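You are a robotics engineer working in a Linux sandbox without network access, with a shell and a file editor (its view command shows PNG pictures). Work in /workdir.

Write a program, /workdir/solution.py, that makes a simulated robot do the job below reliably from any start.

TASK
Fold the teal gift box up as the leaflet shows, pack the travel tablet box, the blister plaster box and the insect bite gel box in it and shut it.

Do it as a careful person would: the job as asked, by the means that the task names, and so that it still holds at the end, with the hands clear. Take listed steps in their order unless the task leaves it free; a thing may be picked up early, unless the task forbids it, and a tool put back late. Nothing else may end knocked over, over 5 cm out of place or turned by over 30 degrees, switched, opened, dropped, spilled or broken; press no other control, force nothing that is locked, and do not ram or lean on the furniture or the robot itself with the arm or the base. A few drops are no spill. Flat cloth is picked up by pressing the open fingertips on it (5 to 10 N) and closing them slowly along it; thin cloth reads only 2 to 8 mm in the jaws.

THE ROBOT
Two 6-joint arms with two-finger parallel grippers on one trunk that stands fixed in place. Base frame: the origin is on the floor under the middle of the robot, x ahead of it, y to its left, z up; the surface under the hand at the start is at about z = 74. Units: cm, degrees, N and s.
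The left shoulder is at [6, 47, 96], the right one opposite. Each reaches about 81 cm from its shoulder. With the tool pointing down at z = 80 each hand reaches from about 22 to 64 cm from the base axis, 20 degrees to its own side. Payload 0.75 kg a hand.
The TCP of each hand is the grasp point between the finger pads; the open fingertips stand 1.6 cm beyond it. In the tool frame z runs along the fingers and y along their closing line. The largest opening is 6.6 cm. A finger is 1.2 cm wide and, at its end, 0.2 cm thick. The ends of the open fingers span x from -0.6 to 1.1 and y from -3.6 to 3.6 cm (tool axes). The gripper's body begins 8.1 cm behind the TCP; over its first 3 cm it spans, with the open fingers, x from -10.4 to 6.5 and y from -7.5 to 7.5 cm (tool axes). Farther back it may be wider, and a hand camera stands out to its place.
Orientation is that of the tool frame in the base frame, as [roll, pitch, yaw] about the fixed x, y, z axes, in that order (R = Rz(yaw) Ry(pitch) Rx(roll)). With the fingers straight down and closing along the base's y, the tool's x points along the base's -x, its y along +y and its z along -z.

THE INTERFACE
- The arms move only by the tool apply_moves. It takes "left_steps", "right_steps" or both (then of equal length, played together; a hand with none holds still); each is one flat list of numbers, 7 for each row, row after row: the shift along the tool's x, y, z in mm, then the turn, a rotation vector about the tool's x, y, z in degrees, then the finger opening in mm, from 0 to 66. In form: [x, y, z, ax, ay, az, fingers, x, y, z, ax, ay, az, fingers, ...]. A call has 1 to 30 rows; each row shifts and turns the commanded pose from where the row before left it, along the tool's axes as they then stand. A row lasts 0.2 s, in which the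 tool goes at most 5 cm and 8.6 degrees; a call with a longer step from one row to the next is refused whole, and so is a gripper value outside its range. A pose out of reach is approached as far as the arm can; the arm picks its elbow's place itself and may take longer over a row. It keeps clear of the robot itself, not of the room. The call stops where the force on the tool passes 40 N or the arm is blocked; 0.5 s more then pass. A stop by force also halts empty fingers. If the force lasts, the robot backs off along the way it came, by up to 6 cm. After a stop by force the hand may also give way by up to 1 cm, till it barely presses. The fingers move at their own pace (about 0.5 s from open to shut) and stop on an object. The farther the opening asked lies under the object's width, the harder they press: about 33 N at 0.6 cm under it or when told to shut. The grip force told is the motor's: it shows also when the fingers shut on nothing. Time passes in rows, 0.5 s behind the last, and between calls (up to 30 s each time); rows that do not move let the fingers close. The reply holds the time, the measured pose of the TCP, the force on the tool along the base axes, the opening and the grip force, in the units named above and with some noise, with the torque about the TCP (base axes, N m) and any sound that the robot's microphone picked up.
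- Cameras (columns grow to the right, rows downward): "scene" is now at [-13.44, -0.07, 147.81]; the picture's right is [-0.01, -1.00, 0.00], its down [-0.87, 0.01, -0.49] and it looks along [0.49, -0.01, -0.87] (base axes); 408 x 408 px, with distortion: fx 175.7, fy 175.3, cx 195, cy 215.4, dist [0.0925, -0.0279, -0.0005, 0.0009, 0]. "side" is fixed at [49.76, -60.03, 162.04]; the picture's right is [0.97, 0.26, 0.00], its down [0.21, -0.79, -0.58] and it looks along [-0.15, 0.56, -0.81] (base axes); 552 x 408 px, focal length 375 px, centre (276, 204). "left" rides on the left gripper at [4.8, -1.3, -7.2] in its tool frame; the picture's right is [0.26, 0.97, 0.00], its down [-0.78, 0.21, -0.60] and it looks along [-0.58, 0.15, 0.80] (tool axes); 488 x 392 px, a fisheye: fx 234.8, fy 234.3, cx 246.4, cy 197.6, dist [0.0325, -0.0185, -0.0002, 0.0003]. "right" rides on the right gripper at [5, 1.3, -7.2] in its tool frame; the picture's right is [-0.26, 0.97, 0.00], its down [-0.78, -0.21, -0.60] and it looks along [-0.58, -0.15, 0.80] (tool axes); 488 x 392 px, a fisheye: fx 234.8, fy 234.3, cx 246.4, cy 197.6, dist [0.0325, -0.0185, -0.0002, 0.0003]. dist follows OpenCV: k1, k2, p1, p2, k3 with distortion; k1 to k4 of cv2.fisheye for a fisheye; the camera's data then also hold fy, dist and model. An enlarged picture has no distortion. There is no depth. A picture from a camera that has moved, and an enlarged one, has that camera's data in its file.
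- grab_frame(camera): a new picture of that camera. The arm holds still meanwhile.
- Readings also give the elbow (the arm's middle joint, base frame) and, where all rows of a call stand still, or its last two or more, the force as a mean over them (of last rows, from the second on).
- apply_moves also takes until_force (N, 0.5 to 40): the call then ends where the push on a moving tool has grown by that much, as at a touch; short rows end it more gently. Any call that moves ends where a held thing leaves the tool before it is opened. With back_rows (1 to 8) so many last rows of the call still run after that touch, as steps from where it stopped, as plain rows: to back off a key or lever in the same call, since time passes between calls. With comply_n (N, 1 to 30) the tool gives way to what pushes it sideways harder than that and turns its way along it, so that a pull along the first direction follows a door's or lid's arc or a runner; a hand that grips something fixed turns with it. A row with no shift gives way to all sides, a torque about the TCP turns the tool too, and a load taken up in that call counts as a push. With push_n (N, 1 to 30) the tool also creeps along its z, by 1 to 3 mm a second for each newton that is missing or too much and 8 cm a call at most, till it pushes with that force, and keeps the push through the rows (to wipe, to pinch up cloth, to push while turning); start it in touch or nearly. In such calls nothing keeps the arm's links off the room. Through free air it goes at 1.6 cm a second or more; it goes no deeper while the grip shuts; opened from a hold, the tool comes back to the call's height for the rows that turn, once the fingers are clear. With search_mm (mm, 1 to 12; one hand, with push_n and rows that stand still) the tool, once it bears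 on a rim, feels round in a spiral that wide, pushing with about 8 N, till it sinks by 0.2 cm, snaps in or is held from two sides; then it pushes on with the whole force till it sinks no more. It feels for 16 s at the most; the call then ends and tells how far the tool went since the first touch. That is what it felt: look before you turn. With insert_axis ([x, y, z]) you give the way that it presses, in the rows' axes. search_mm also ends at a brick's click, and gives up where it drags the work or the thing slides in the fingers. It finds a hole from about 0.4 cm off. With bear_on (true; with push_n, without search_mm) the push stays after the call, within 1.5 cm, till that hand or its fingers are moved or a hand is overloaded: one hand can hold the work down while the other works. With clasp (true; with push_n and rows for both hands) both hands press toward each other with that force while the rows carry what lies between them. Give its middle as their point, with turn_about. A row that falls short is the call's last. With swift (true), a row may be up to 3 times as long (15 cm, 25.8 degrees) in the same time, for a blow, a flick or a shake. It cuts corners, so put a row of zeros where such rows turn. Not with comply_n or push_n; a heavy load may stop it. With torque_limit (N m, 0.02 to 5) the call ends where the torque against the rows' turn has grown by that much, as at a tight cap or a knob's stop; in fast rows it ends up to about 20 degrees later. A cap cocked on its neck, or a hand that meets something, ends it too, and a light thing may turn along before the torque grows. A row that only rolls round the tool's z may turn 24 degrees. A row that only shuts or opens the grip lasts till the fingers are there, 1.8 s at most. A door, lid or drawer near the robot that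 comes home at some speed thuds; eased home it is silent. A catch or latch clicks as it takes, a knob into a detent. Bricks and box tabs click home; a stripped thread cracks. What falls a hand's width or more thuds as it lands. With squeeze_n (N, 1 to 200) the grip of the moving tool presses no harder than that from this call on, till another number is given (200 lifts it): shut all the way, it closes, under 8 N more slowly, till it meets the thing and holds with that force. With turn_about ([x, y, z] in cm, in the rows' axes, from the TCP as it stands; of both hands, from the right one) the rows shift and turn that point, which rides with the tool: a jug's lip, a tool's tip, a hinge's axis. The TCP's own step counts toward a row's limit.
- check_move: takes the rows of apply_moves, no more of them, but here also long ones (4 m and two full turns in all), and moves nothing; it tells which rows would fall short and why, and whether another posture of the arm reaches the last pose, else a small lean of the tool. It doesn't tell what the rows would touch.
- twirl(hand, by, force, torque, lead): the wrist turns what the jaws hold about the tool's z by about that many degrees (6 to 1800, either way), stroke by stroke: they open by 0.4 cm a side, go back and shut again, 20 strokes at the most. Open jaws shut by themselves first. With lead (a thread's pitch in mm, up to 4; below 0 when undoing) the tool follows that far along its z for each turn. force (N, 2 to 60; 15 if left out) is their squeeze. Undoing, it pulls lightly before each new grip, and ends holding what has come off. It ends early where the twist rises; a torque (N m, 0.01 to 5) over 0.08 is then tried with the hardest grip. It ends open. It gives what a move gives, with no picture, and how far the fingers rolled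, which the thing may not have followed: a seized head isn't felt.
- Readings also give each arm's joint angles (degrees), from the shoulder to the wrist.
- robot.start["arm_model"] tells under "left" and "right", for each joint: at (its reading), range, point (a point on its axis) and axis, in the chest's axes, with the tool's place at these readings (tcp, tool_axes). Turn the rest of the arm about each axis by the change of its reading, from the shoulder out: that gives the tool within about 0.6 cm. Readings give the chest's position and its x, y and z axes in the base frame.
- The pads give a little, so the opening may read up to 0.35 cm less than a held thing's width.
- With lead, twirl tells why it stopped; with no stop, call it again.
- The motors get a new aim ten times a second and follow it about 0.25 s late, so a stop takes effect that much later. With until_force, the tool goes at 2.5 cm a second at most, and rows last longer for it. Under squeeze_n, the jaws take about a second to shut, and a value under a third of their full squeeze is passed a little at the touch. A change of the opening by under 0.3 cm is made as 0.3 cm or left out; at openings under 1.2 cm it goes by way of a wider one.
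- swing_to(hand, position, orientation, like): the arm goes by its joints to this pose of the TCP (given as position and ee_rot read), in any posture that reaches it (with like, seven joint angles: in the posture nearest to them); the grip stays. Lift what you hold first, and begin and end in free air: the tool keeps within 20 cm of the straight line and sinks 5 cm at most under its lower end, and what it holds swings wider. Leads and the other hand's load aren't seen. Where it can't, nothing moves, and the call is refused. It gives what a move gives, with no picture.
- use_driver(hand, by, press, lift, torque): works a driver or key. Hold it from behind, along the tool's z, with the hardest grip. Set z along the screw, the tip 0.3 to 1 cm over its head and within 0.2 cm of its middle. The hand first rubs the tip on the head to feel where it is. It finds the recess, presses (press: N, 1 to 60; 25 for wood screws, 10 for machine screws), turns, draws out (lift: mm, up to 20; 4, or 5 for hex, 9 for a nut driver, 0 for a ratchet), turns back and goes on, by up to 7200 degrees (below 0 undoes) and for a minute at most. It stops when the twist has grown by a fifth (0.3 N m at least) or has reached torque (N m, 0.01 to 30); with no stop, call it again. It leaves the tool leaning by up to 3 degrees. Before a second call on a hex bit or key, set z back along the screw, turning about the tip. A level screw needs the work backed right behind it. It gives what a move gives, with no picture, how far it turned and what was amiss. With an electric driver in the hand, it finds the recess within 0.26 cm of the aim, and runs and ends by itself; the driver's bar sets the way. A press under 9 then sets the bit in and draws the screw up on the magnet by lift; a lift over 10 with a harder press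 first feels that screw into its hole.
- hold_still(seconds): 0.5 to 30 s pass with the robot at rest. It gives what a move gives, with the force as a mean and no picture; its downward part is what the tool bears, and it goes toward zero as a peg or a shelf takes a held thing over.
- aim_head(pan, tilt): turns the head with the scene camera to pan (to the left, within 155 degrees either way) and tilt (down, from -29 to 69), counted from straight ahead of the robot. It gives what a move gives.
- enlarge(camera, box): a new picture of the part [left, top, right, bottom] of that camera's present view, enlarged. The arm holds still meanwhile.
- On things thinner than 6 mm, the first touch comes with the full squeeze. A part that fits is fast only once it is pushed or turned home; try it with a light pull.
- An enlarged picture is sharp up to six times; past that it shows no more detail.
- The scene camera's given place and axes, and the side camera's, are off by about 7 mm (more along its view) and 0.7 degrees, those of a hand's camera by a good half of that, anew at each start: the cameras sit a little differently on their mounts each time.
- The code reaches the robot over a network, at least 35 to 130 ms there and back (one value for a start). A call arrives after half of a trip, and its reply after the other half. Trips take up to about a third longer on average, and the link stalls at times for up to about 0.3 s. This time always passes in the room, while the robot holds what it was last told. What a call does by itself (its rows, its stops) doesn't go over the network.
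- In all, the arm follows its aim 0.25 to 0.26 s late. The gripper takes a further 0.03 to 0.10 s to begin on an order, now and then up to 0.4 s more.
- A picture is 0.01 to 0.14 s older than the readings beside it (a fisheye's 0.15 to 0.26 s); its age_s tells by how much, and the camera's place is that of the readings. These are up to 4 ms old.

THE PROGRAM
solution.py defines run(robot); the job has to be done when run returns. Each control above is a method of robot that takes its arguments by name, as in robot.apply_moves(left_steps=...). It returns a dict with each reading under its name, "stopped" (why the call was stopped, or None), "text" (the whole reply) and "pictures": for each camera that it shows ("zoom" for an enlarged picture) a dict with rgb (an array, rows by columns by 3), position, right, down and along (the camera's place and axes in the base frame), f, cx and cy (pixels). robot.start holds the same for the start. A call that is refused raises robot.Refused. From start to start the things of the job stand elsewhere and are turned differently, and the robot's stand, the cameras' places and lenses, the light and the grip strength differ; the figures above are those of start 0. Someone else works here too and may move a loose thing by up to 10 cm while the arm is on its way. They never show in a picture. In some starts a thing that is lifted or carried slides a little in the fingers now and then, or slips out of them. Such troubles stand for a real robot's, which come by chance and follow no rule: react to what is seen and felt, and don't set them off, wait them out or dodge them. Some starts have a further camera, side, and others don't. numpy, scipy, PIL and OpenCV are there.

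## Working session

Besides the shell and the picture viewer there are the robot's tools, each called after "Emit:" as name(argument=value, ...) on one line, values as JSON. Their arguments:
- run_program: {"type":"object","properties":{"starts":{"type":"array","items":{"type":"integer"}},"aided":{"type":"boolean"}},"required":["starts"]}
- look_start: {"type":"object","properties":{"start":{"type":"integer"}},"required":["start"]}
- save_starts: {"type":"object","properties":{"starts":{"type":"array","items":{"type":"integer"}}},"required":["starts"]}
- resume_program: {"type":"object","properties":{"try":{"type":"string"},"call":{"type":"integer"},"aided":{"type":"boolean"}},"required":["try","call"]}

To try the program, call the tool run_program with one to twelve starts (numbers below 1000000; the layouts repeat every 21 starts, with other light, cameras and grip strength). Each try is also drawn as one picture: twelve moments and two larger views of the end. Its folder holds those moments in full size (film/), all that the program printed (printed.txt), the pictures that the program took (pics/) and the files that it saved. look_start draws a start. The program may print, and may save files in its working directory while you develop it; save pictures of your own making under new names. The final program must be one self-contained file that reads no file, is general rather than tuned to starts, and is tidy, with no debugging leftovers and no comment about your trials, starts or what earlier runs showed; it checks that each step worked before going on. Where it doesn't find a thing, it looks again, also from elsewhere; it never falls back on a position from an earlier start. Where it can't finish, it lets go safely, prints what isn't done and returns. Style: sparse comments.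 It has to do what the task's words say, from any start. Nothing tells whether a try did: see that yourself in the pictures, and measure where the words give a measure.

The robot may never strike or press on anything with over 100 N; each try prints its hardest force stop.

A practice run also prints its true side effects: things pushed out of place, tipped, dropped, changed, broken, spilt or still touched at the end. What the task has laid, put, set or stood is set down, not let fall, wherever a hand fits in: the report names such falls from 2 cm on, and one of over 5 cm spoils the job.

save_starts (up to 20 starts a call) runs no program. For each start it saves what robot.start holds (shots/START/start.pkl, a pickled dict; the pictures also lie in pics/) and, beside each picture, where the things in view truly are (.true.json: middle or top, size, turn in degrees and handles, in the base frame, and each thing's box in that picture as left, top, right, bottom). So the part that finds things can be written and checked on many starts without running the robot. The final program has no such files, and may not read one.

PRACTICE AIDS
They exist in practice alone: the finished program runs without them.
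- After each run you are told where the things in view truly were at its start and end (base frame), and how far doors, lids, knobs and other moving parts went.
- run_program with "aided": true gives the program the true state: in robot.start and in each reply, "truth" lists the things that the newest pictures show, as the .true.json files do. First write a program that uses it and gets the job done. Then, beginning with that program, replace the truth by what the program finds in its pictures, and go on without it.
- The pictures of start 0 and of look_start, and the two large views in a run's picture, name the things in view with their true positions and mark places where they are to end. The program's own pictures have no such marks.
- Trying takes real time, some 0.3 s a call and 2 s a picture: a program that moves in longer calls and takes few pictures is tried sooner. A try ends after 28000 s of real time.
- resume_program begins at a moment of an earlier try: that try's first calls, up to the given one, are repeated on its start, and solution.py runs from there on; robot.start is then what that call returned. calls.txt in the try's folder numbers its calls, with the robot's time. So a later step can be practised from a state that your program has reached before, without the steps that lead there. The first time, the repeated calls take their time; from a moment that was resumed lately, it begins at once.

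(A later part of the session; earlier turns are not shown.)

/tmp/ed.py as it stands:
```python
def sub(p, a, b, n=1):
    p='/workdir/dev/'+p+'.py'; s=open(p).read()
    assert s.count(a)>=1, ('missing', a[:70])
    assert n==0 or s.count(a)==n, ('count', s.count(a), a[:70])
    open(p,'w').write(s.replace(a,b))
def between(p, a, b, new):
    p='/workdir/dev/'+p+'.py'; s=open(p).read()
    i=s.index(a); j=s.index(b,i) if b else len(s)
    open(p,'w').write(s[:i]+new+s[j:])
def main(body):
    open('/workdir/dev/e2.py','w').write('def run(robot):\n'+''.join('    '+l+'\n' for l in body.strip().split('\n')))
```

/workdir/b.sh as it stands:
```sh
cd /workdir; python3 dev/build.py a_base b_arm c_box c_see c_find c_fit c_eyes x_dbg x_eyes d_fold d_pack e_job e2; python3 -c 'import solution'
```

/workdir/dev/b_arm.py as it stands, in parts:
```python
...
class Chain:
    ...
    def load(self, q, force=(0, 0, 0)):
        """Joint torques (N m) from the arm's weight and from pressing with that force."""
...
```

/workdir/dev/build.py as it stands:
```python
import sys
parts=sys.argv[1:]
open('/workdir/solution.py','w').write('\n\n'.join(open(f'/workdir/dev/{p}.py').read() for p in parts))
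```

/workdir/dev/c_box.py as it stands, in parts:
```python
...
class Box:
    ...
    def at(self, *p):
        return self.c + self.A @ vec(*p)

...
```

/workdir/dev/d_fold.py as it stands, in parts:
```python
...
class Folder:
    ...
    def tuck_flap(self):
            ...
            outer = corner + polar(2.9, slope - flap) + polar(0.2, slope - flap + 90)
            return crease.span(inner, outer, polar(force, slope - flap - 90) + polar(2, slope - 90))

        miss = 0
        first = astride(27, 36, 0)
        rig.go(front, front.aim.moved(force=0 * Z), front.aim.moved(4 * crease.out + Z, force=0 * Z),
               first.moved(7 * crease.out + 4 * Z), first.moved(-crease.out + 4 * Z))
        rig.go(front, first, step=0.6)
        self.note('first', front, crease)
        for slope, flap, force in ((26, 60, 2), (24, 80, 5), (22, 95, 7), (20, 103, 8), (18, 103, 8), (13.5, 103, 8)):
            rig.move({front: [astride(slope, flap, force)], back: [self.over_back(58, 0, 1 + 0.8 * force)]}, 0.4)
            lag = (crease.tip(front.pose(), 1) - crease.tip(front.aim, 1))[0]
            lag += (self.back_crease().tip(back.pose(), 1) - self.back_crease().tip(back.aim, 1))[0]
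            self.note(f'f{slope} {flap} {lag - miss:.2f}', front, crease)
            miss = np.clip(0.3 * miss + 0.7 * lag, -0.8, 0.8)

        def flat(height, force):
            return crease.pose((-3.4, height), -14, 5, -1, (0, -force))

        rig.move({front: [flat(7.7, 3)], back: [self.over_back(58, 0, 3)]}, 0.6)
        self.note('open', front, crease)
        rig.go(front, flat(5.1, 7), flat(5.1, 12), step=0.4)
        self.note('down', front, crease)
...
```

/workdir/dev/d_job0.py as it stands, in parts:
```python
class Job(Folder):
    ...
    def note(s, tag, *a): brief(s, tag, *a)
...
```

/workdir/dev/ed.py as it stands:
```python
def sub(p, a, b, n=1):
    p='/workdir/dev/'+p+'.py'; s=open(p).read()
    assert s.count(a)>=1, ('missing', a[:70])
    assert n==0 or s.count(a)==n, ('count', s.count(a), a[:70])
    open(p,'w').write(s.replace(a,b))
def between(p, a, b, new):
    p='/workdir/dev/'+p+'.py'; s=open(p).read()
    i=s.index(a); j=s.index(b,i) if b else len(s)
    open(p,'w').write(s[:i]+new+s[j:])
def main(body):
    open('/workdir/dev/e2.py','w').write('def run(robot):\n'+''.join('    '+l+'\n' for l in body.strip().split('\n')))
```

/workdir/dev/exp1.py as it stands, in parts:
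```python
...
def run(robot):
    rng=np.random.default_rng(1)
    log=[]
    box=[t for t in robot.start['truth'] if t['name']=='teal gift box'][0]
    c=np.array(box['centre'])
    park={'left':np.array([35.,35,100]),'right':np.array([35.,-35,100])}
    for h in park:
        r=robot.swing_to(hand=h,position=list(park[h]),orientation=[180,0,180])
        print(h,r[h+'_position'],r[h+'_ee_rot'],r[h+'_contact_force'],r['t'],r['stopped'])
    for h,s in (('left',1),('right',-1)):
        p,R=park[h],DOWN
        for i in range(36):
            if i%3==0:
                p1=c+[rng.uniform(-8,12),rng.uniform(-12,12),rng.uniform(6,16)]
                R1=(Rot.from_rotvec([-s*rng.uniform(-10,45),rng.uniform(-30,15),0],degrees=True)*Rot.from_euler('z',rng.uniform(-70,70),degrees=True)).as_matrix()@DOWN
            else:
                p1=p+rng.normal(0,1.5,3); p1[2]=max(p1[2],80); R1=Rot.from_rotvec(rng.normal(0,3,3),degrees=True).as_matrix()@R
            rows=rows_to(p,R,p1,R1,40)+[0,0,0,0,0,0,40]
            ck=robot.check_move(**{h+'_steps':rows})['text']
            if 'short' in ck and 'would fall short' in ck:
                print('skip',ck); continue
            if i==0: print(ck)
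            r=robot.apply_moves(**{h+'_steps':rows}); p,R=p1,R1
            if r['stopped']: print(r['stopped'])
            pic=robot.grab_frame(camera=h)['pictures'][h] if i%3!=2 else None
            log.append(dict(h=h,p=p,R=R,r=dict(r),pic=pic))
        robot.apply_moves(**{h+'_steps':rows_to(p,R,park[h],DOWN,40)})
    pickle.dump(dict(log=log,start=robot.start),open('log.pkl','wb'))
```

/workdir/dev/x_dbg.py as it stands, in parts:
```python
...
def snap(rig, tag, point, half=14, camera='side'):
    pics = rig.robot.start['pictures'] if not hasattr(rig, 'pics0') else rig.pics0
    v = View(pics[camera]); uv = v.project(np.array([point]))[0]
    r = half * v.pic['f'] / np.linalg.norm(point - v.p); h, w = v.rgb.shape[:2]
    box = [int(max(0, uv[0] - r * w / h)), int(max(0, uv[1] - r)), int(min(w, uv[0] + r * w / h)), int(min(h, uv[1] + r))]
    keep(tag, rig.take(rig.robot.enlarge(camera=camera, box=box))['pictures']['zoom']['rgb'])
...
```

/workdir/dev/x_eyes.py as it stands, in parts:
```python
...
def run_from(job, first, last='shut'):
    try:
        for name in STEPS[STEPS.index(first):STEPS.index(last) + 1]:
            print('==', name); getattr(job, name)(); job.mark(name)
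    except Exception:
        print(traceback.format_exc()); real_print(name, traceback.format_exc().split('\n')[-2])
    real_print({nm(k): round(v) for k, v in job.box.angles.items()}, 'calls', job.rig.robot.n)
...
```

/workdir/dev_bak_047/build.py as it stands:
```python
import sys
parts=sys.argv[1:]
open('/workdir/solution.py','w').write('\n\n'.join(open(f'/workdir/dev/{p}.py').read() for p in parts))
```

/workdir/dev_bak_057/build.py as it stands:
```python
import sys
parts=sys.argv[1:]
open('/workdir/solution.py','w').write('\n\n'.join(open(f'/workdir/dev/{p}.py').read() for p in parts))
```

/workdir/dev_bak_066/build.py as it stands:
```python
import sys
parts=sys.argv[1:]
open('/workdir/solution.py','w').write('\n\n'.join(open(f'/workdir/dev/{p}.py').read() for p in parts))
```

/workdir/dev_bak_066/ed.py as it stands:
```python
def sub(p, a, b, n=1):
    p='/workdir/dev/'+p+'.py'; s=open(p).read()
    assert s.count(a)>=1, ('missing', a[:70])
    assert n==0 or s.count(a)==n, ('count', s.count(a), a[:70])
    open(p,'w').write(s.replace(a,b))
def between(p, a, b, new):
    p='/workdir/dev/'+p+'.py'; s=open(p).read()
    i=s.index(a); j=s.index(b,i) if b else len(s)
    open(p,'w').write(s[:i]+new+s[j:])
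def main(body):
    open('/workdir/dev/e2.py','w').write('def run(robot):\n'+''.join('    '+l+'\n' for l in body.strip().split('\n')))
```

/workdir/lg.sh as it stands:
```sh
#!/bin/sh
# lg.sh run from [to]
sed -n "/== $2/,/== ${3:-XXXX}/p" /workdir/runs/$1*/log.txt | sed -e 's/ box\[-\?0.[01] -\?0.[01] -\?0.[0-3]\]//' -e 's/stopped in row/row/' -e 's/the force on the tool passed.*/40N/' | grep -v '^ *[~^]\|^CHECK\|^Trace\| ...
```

```bash
cd /workdir; ls runs/068_start0/pics | grep png | tail -22 | tr '\n' ' '; sed -n 474,512p runs/068_start0/calls.txt | tr '\n' ';' | sed 's/apply_moves//g'; cat > dev/mont.py <<'E'
import sys,cv2,numpy as np,glob
d=sys.argv[1]; ims=[]
for k in sys.argv[2:]:
    f=sorted(glob.glob(f'/workdir/runs/{d}/{k}*.png'))[0]; im=cv2.resize(cv2.imread(f),(400,340)); cv2.putText(im,f.split('/')[-1],(4,16),0,0.5,(0,0,255),2); ims.append(im)
n=3 if len(ims) in (3,5,6,9) else 2 if len(ims)<3 else 4
ims+=[ims[0]*0]*(-len(ims)%n)
cv2.imwrite('/workdir/v/a.png',np.vstack([np.hstack(ims[i:i+n]) for i in range(0,len(ims),n)]))
E
```

```text
449_zoom.png 462_zoom.png 476_zoom.png 480_zoom.png 481_zoom.png 484_left.png 502_zoom.png 503_zoom.png 504_zoom.png 507_left.png 529_zoom.png 530_zoom.png 531_zoom.png 534_right.png 550_zoom.png 551_zoom.png 554_right.png 566_zoom.png 567_zoom.png 571_right.png 592_zoom.png 593_zoom.png 474 958.6 s enlarge;475 960.0 s ;476 963.6 s ;477 963.6 s grab_frame;478 965.3 s ;479 966.3 s ;480 967.3 s ;481 968.3 s ;482 969.9 s ;483 971.3 s ;484 972.7 s ;485 973.9 s ;486 976.9 s ;487 979.1 s ;488 984.3 s ;489 985.9 s ;490 987.3 s ;491 992.3 s ;492 992.4 s enlarge;493 992.7 s enlarge;494 994.2 s ;495 997.6 s ;496 997.7 s grab_frame;497 999.3 s ;498 1000.3 s ;499 1002.2 s ;500 1004.3 s ;501 1005.5 s ;502 1006.9 s ;503 1008.1 s ;504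 1009.3 s ;505 1010.9 s ;506 1013.1 s ;507 1016.4 s ;508 1016.5 s enlarge;509 1017.0 s enlarge;510 1018.4 s ;511 1021.9 s ;512 1021.9 s grab_frame;
```

```bash
cd /workdir; python3 dev/mont.py 068_start0/pics 534 551 554 567 571 592
```

```text
(no output)
```

View /workdir/v/a.png

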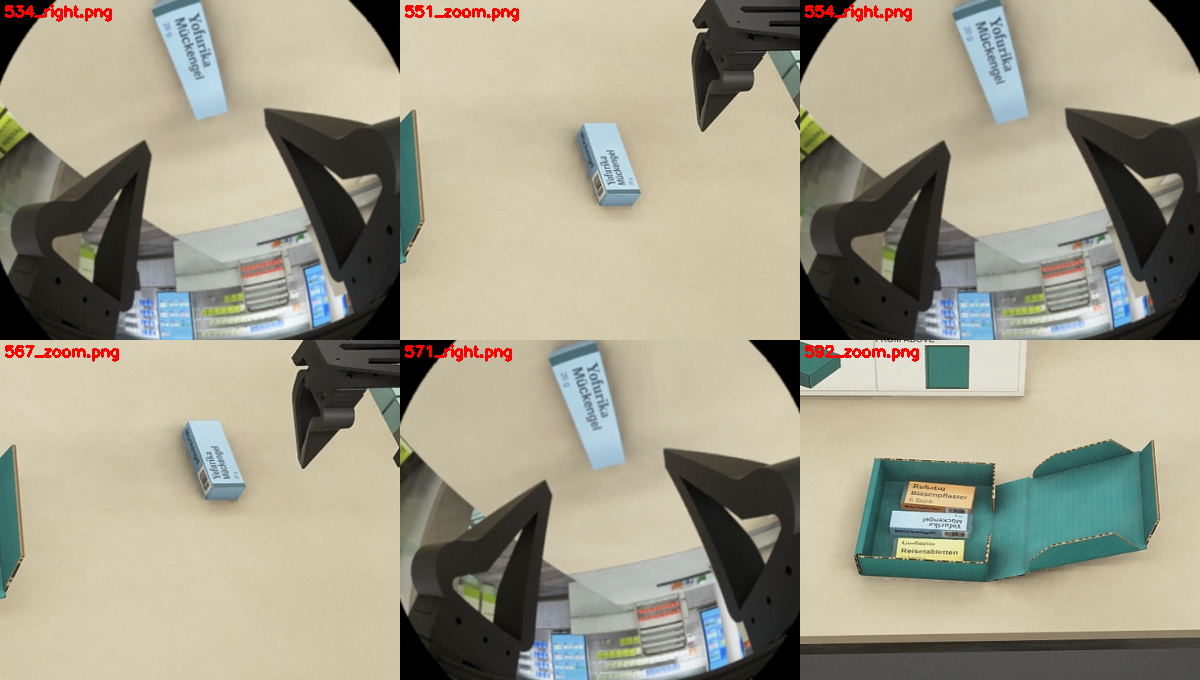

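```bash
cd /workdir/dev; cat > p_tmp.py <<'E'
from ed import *
sub('d_fold', "            miss = np.clip(0.3", "            snap(rig, f'f{slope}', self.box.at(0, -3, 7), 9)\n            miss = np.clip(0.3")
sub('d_fold', "        self.note('first', front, crease)\n", "        self.note('first', front, crease)\n        snap(rig, 'first', self.box.at(0, -3, 7), 9)\n")
main('''
job = load('068_start0/pack', robot); run_from(job, 'shut')
''')
E
python3 p_tmp.py; sh ../b.sh
```

```text
(no output)
```

Emit:
resume_program(try="068_start0", call=534, aided=true)

```text
start 0: the program ran to its end; ended at 1132 s after 36 calls; force stops 1, the hardest at 40 N; side effects: tk gel was dropped, not set down; insect bite gel box was let fall 29 cm into its place; picture: runs/069_start0/film.png
truly, at the start (base frame, cm): teal gift box middle [38.7, 1.0, 74.1], turned 152.0 degrees; travel tablet box middle [56.6, 23.7, 74.9], turned -24.0 degrees; teal gift box inside top [38.7, 0.9, 74.3], turned 152.0 degrees; blister plaster box middle [52.3, 39.0, 74.8], turned 78.0 degrees; insect bite gel box middle [39.5, -39.9, 75.0], turned -15.0 degrees; teal gift box back wall middle [34.1, -7.9, 74.1], turned to -0.0 degrees (shut 90.0, open 0.0); teal gift box lid middle [29.6, -16.3, 74.1], turned to -0.0 degrees (shut 90.0, open 0.0); teal gift box left back ear middle [43.9, -13.0, 74.1], turned to 0.0 degrees (shut 90.0, open 0.0); teal gift box right front ear middle [33.7, 15.2, 74.1], turned to -0.0 degrees (shut 90.0, open 0.0); teal gift box right back ear middle [24.3, -2.7, 74.1], turned to 0.0 degrees (shut 90.0, open 0.0); teal gift box left lid wing middle [38.3, -21.3, 74.1], turned to 0.0 degrees (shut 90.0, open 0.0); teal gift box right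 lid wing middle [20.6, -11.9, 74.1], turned to 0.0 degrees (shut 90.0, open 0.0); teal gift box left side middle [48.5, -4.1, 74.1], turned to 0.0 degrees (shut 90.0, open 0.0); teal gift box inner wall middle [46.0, 14.8, 74.1], turned to -0.0 degrees (shut 90.0, open 0.0); teal gift box right side middle [28.9, 6.2, 74.1], turned to 0.0 degrees (shut 90.0, open 0.0); teal gift box wall top middle [44.7, 12.4, 74.1], turned to -0.0 degrees (shut 90.0, open 0.0)
truly, at the end (base frame, cm): teal gift box middle [42.5, 2.1, 74.1], turned 176.0 degrees; travel tablet box middle [37.2, 2.4, 75.2], turned -93.0 degrees; teal gift box inside top [42.4, 2.0, 74.3], turned 176.0 degrees; blister plaster box middle [47.3, 1.3, 75.1], turned -98.0 degrees; insect bite gel box middle [40.5, -11.8, 77.3], turned 70.0 degrees; teal gift box lid flap middle [40.4, -25.0, 79.9], turned to 52.2 degrees (shut 90.0, open 0.0); teal gift box wall top middle [43.0, 9.5, 79.0], turned to 80.8 degrees (shut 90.0, open 0.0); teal gift box right front ear middle [37.3, 9.9, 76.6], turned to 89.6 degrees (shut 90.0, open 0.0); teal gift box front wall middle [43.1, 9.8, 76.6], turned to 89.5 degrees (shut 90.0, open 0.0); teal gift box right lid wing middle [33.0, -16.5, 78.6], turned to 95.3 degrees (shut 90.0, open 0.0); zinc capsule box middle [41.9, -84.1, 111.0], turned -90.0 degrees; teal gift box inner wall middle [43.0, 9.1, 76.7], turned to 98.3 degrees (shut 90.0, open 0.0); teal gift box lid middle [41.0, -17.2, 76.7], turned to -1.4 degrees (shut 90.0, open 0.0); teal gift box left front ear middle [48.8, 9.0, 76.6], turned to 89.6 degrees (shut 90.0, open 0.0); teal gift box left lid wing middle [49.1, -17.7, 78.6], turned to 92.7 degrees (shut 90.0, open 0.0)
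truly, parts that move: teal gift box back wall turns from 90 (shut) to 0 (open) degrees: -0 at the start, -0 to 79.3 on the way, 13.2 at the end; teal gift box lid turns from 90 (shut) to 0 (open) degrees: -0 at the start, -12.9 to 0.7 on the way, -1.4 at the end; teal gift box left back ear turns from 90 (shut) to 0 (open) degrees: 0 at the start, 0 to 88.7 on the way, 87.5 at the end; teal gift box right front ear turns from 90 (shut) to 0 (open) degrees: -0 at the start, -0 to 119.2 on the way, 89.6 at the end; teal gift box right back ear turns from 90 (shut) to 0 (open) degrees: 0 at the start, 0 to 88.7 on the way, 88.6 at the end; teal gift box left lid wing turns from 90 (shut) to 0 (open) degrees: 0 at the start, 0 to 172 on the way, 92.7 at the end; teal gift box right lid wing turns from 90 (shut) to 0 (open) degrees: 0 at the start, -0.3 to 172 on the way, 95.3 at the end; teal gift box left side turns from 90 (shut) to 0 (open) degrees: 0 at the start, 0 to 91.9 on the way, 88.8 at the end
shut <run_path>.Failed: tucking the lid in
{'FW': 90, 'WT': 82, 'IW': 98, 'BW': 14, 'LID': -2, 'FL': 54, 's-': 90, 'e--': 93, 'e-+': 88, 'w-': 97, 's+': 90, 'e+-': 93, 'e++': 89, 'w+': 97, 'T': 0} calls 570
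```

```bash
cd /workdir; ./lg.sh 069_start0 shut | head -60
```

```text
== shut
look35 BW=15 
up       BW=13 lw=93 F=[-12 -12  -6] e=[0.03 1.16 9.94]
lowered  LID=-1 (-2.25,17.00)(1.79,13.63) w=5.13 g=0 F=[-10 -10   1]
first     (-4.39,9.81)(0.80,10.59) w=5.11 g=0 F=[ 2 -6  5]
f26 60 1.81  (-4.25,9.45)(0.68,9.03) w=4.81 g=0 F=[ 13 -16  -2]
f24 80 0.77  (-5.02,8.99)(-0.88,7.65) w=4.21 g=0 F=[ 12 -13  -4]
f22 95 0.45  (-5.18,8.80)(-1.63,6.86) w=3.91 g=0 F=[ 11 -12  -4]
f20 103 0.54  (-5.18,8.63)(-2.13,6.45) w=3.61 g=0 F=[ 3 -3  4]
f18 103 0.07  (-5.13,8.37)(-2.16,6.08) w=3.61 g=0 F=[ 4 -4  4]
f13.5 103 0.30  (-4.65,7.41)(-1.86,4.91) w=3.61 g=0 F=[ 2 -3  4]
open      (-3.40,7.08)(1.49,5.85) w=4.9 g=0 F=[-11  11   1]
down      (-2.50,3.61)(2.41,2.52) w=4.9 g=0 F=[ 3 -4  5]
look36 w-=97/93 
  File "solution.py", line 1076, in run_from
  File "solution.py", line 1917, in shut
  File "solution.py", line 1710, in until
<run_path>.Failed: tucking the lid in
```

```bash
cd /workdir/dev; cat > p_tmp.py <<'E'
from ed import *
main('''
job = load('068_start0/fold_lid', robot); run_from(job, 'pack')
''')
E
python3 p_tmp.py; sh ../b.sh
```

```text
(no output)
```

Emit:
resume_program(try="068_start0", call=424, aided=true)

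```text
start 0: the program ran to its end; ended at 1098 s after 123 calls; force stops 1, the hardest at 40 N; side effects: none; picture: runs/070_start0/film.png
truly, at the start (base frame, cm): teal gift box middle [38.7, 1.0, 74.1], turned 152.0 degrees; travel tablet box middle [56.6, 23.7, 74.9], turned -24.0 degrees; teal gift box inside top [38.7, 0.9, 74.3], turned 152.0 degrees; blister plaster box middle [52.3, 39.0, 74.8], turned 78.0 degrees; insect bite gel box middle [39.5, -39.9, 75.0], turned -15.0 degrees; teal gift box back wall middle [34.1, -7.9, 74.1], turned to -0.0 degrees (shut 90.0, open 0.0); teal gift box lid middle [29.6, -16.3, 74.1], turned to -0.0 degrees (shut 90.0, open 0.0); teal gift box left back ear middle [43.9, -13.0, 74.1], turned to 0.0 degrees (shut 90.0, open 0.0); teal gift box right front ear middle [33.7, 15.2, 74.1], turned to -0.0 degrees (shut 90.0, open 0.0); teal gift box right back ear middle [24.3, -2.7, 74.1], turned to 0.0 degrees (shut 90.0, open 0.0); teal gift box left lid wing middle [38.3, -21.3, 74.1], turned to 0.0 degrees (shut 90.0, open 0.0); teal gift box right lid wing middle [20.6, -11.9, 74.1], turned to 0.0 degrees (shut 90.0, open 0.0); teal gift box left side middle [48.5, -4.1, 74.1], turned to 0.0 degrees (shut 90.0, open 0.0); teal gift box inner wall middle [46.0, 14.8, 74.1], turned to -0.0 degrees (shut 90.0, open 0.0); teal gift box right side middle [28.9, 6.2, 74.1], turned to 0.0 degrees (shut 90.0, open 0.0); teal gift box wall top middle [44.7, 12.4, 74.1], turned to -0.0 degrees (shut 90.0, open 0.0)
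truly, at the end (base frame, cm): teal gift box middle [42.7, 2.3, 74.1], turned 174.0 degrees; travel tablet box middle [37.6, 2.5, 75.2], turned -93.0 degrees; teal gift box inside top [42.7, 2.1, 74.3], turned 174.0 degrees; blister plaster box middle [47.5, 1.1, 75.1], turned -105.0 degrees; insect bite gel box middle [42.6, 2.3, 75.3], turned 85.0 degrees; teal gift box wall top middle [43.5, 9.6, 79.0], turned to 80.8 degrees (shut 90.0, open 0.0); teal gift box right front ear middle [37.7, 10.1, 76.6], turned to 89.6 degrees (shut 90.0, open 0.0); teal gift box front wall middle [43.5, 9.9, 76.6], turned to 89.5 degrees (shut 90.0, open 0.0); teal gift box lid flap middle [43.4, 8.7, 78.3], turned to 90.4 degrees (shut 90.0, open 0.0); teal gift box inner wall middle [43.4, 9.2, 76.7], turned to 98.3 degrees (shut 90.0, open 0.0); teal gift box left front ear middle [49.2, 9.0, 76.6], turned to 89.6 degrees (shut 90.0, open 0.0); teal gift box back wall middle [41.9, -5.5, 76.6], turned to 87.0 degrees (shut 90.0, open 0.0); teal gift box right back ear middle [36.0, -4.5, 76.6], turned to 89.3 degrees (shut 90.0, open 0.0); camomile tea box middle [42.5, -84.5, 84.0], turned -90.0 degrees
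truly, parts that move: teal gift box back wall turns from 90 (shut) to 0 (open) degrees: -0 at the start, -0 to 90.6 on the way, 87 at the end; teal gift box lid turns from 90 (shut) to 0 (open) degrees: -0 at the start, -12.9 to 88.3 on the way, 87.8 at the end; teal gift box left back ear turns from 90 (shut) to 0 (open) degrees: 0 at the start, 0 to 90.1 on the way, 90 at the end; teal gift box right front ear turns from 90 (shut) to 0 (open) degrees: -0 at the start, -0 to 119.2 on the way, 89.6 at the end; teal gift box right back ear turns from 90 (shut) to 0 (open) degrees: 0 at the start, 0 to 90.1 on the way, 89.3 at the end; teal gift box left lid wing turns from 90 (shut) to 0 (open) degrees: 0 at the start, 0 to 172 on the way, 97.1 at the end; teal gift box right lid wing turns from 90 (shut) to 0 (open) degrees: 0 at the start, -0.3 to 172 on the way, 94.6 at the end; teal gift box left side turns from 90 (shut) to 0 (open) degrees: 0 at the start, 0 to 91.9 on the way, 88.8 at the end
{'FW': 90, 'WT': 82, 'IW': 98, 'BW': 88, 'LID': 97, 'FL': 60, 's-': 90, 'e--': 93, 'e-+': 88, 'w-': 97, 's+': 90, 'e+-': 93, 'e++': 89, 'w+': 97, 'T': 0} calls 547
```

```bash
cd /workdir; ./lg.sh 070_start0 pack | head -60; grep CHECK runs/070_start0/log.txt
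```

```text
== pack
picked w=3.91 g=8.4 FL=52 LID=-0 lw=95 rw=95 F=[12 -5  0] e=[-0.09 -0.2   0.  ]
put      BW=29 F=[ 2 -1  6] e=[ 0.18 -0.05 -0.12]
picked w=4.09 g=8.9  F=[0 0 0] e=[-0.09 -0.16 -0.02]
put       F=[ 8 -6 10] e=[-0.02  0.17  0.41]
picked w=2.92 g=7.8  F=[ 0 -1  0] e=[ 0.01  0.17 -0.04]
put       F=[-12 -14   4] e=[-0.02 -0.09 -0.  ]
== shut
up       LID=8 F=[-12 -12   0] e=[ 0.12 -0.03 -0.  ]
lowered  BW=90 LID=58 lbe=90 rbe=90 (-3.79,7.30)(0.24,3.84) w=5.17 g=0 F=[-10 -12   6]
first    LID=64 (-4.73,10.22)(0.46,11.00) w=5.11 g=0 F=[ 4 -5  6]
f26 60 0.44 FL=54 LID=67 box[-0.1 -0.3 0.2] (-4.68,9.66)(0.26,9.20) w=4.83 g=0 F=[ 13 -16  -2]
f24 80 0.04 BW=88 FL=76 LID=71 (-4.71,9.24)(-0.53,7.85) w=4.26 g=0 F=[ 13 -10  -4]
f22 95 -0.18 BW=87 FL=94 LID=73 (-4.72,9.19)(-1.33,7.31) w=3.73 g=1 F=[12 -9 -4]
f20 103 -0.18 FL=101 LID=75 (-4.58,9.03)(-1.66,6.94) w=3.45 g=1 F=[3 1 6]
f18 103 -0.03 FL=98 LID=78 (-4.33,8.65)(-1.50,6.45) w=3.45 g=1 F=[3 0 5]
f13.5 103 0.09 FL=96 LID=82 (-3.93,7.74)(-1.27,5.33) w=3.45 g=0 F=[ 2 -1  4]
open     FL=92 LID=81 box[-0.0 -0.6 0.1] (-4.21,7.62)(0.90,6.32) w=5.13 g=1 F=[-11  11   2]
down     BW=87 FL=90 LID=88 box[-0.3 -0.4 -0.2] (-3.77,6.03)(1.33,4.70) w=5.13 g=1 F=[-1  0 18]
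look34 BW=90/87 LID=92 FL=59/90 mv[-0.4 -0.2 -0.3] fault 0.005
look35 LID=97/88 FL=60/90 fault 0.004
rim      lw=96 (-2.65,6.10)(-0.81,6.08) w=1.7 g=0 F=[ 10 -10  35]
look36 FL=60/90 fault 0.005
CHECKPOINT pack call 500
CHECKPOINT shut call 547
```

```bash
cd /workdir && ls dev && wc -l dev/*.py && cat b.sh lg.sh && ls runs | tail -8
```

```text
a_base.py
an1.py
an2.py
an3.py
an4.py
an5.py
an6.py
b_arm.py
build.py
c_box.py
c_eyes.py
c_find.py
c_fit.py
c_see.py
d_fold.py
d_job0.py
d_pack.py
e1.py
e2.py
e_job.py
ed.py
exp1.py
fake.py
fit0.py
h1.py
h2.py
h3.py
h4.py
h5.py
h6.py
h7.py
harness.py
kin.py
lib.py
mont.py
off.py
p_tmp.py
t1.py
t2.py
t3.py
t4.py
t5.py
t6.py
t7.py
t8.py
x_dbg.py
x_eyes.py
    63 dev/a_base.py
    38 dev/an1.py
    29 dev/an2.py
    37 dev/an3.py
    18 dev/an4.py
    12 dev/an5.py
    16 dev/an6.py
   270 dev/b_arm.py
     3 dev/build.py
    75 dev/c_box.py
   154 dev/c_eyes.py
    39 dev/c_find.py
   187 dev/c_fit.py
   143 dev/c_see.py
   498 dev/d_fold.py
    25 dev/d_job0.py
    83 dev/d_pack.py
    54 dev/e1.py
     2 dev/e2.py
   244 dev/e_job.py
    11 dev/ed.py
    38 dev/exp1.py
     8 dev/fake.py
    56 dev/fit0.py
    16 dev/h1.py
    12 dev/h2.py
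    34 dev/h3.py
     6 dev/h4.py
    10 dev/h5.py
    10 dev/h6.py
    29 dev/h7.py
    67 dev/harness.py
    30 dev/kin.py
     2 dev/lib.py
     7 dev/mont.py
     6 dev/off.py
     4 dev/p_tmp.py
     9 dev/t1.py
    12 dev/t2.py
     8 dev/t3.py
    29 dev/t4.py
    15 dev/t5.py
    15 dev/t6.py
    18 dev/t7.py
    12 dev/t8.py
    96 dev/x_dbg.py
    46 dev/x_eyes.py
  2596 total
cd /workdir; python3 dev/build.py a_base b_arm c_box c_see c_find c_fit c_eyes x_dbg x_eyes d_fold d_pack e_job e2; python3 -c 'import solution'
#!/bin/sh
# lg.sh run from [to]
sed -n "/== $2/,/== ${3:-XXXX}/p" /workdir/runs/$1*/log.txt | sed -e 's/ box\[-\?0.[01] -\?0.[01] -\?0.[0-3]\]//' -e 's/stopped in row/row/' -e 's/the force on the tool passed.*/40N/' | grep -v '^ *[~^]\|^CHECK\|^Trace\|^look[0-9]* *$\|^    ' | cut -c1-170
063_start0
064_start0
065_start0
066_start0
067_start0
068_start0
069_start0
070_start0
```

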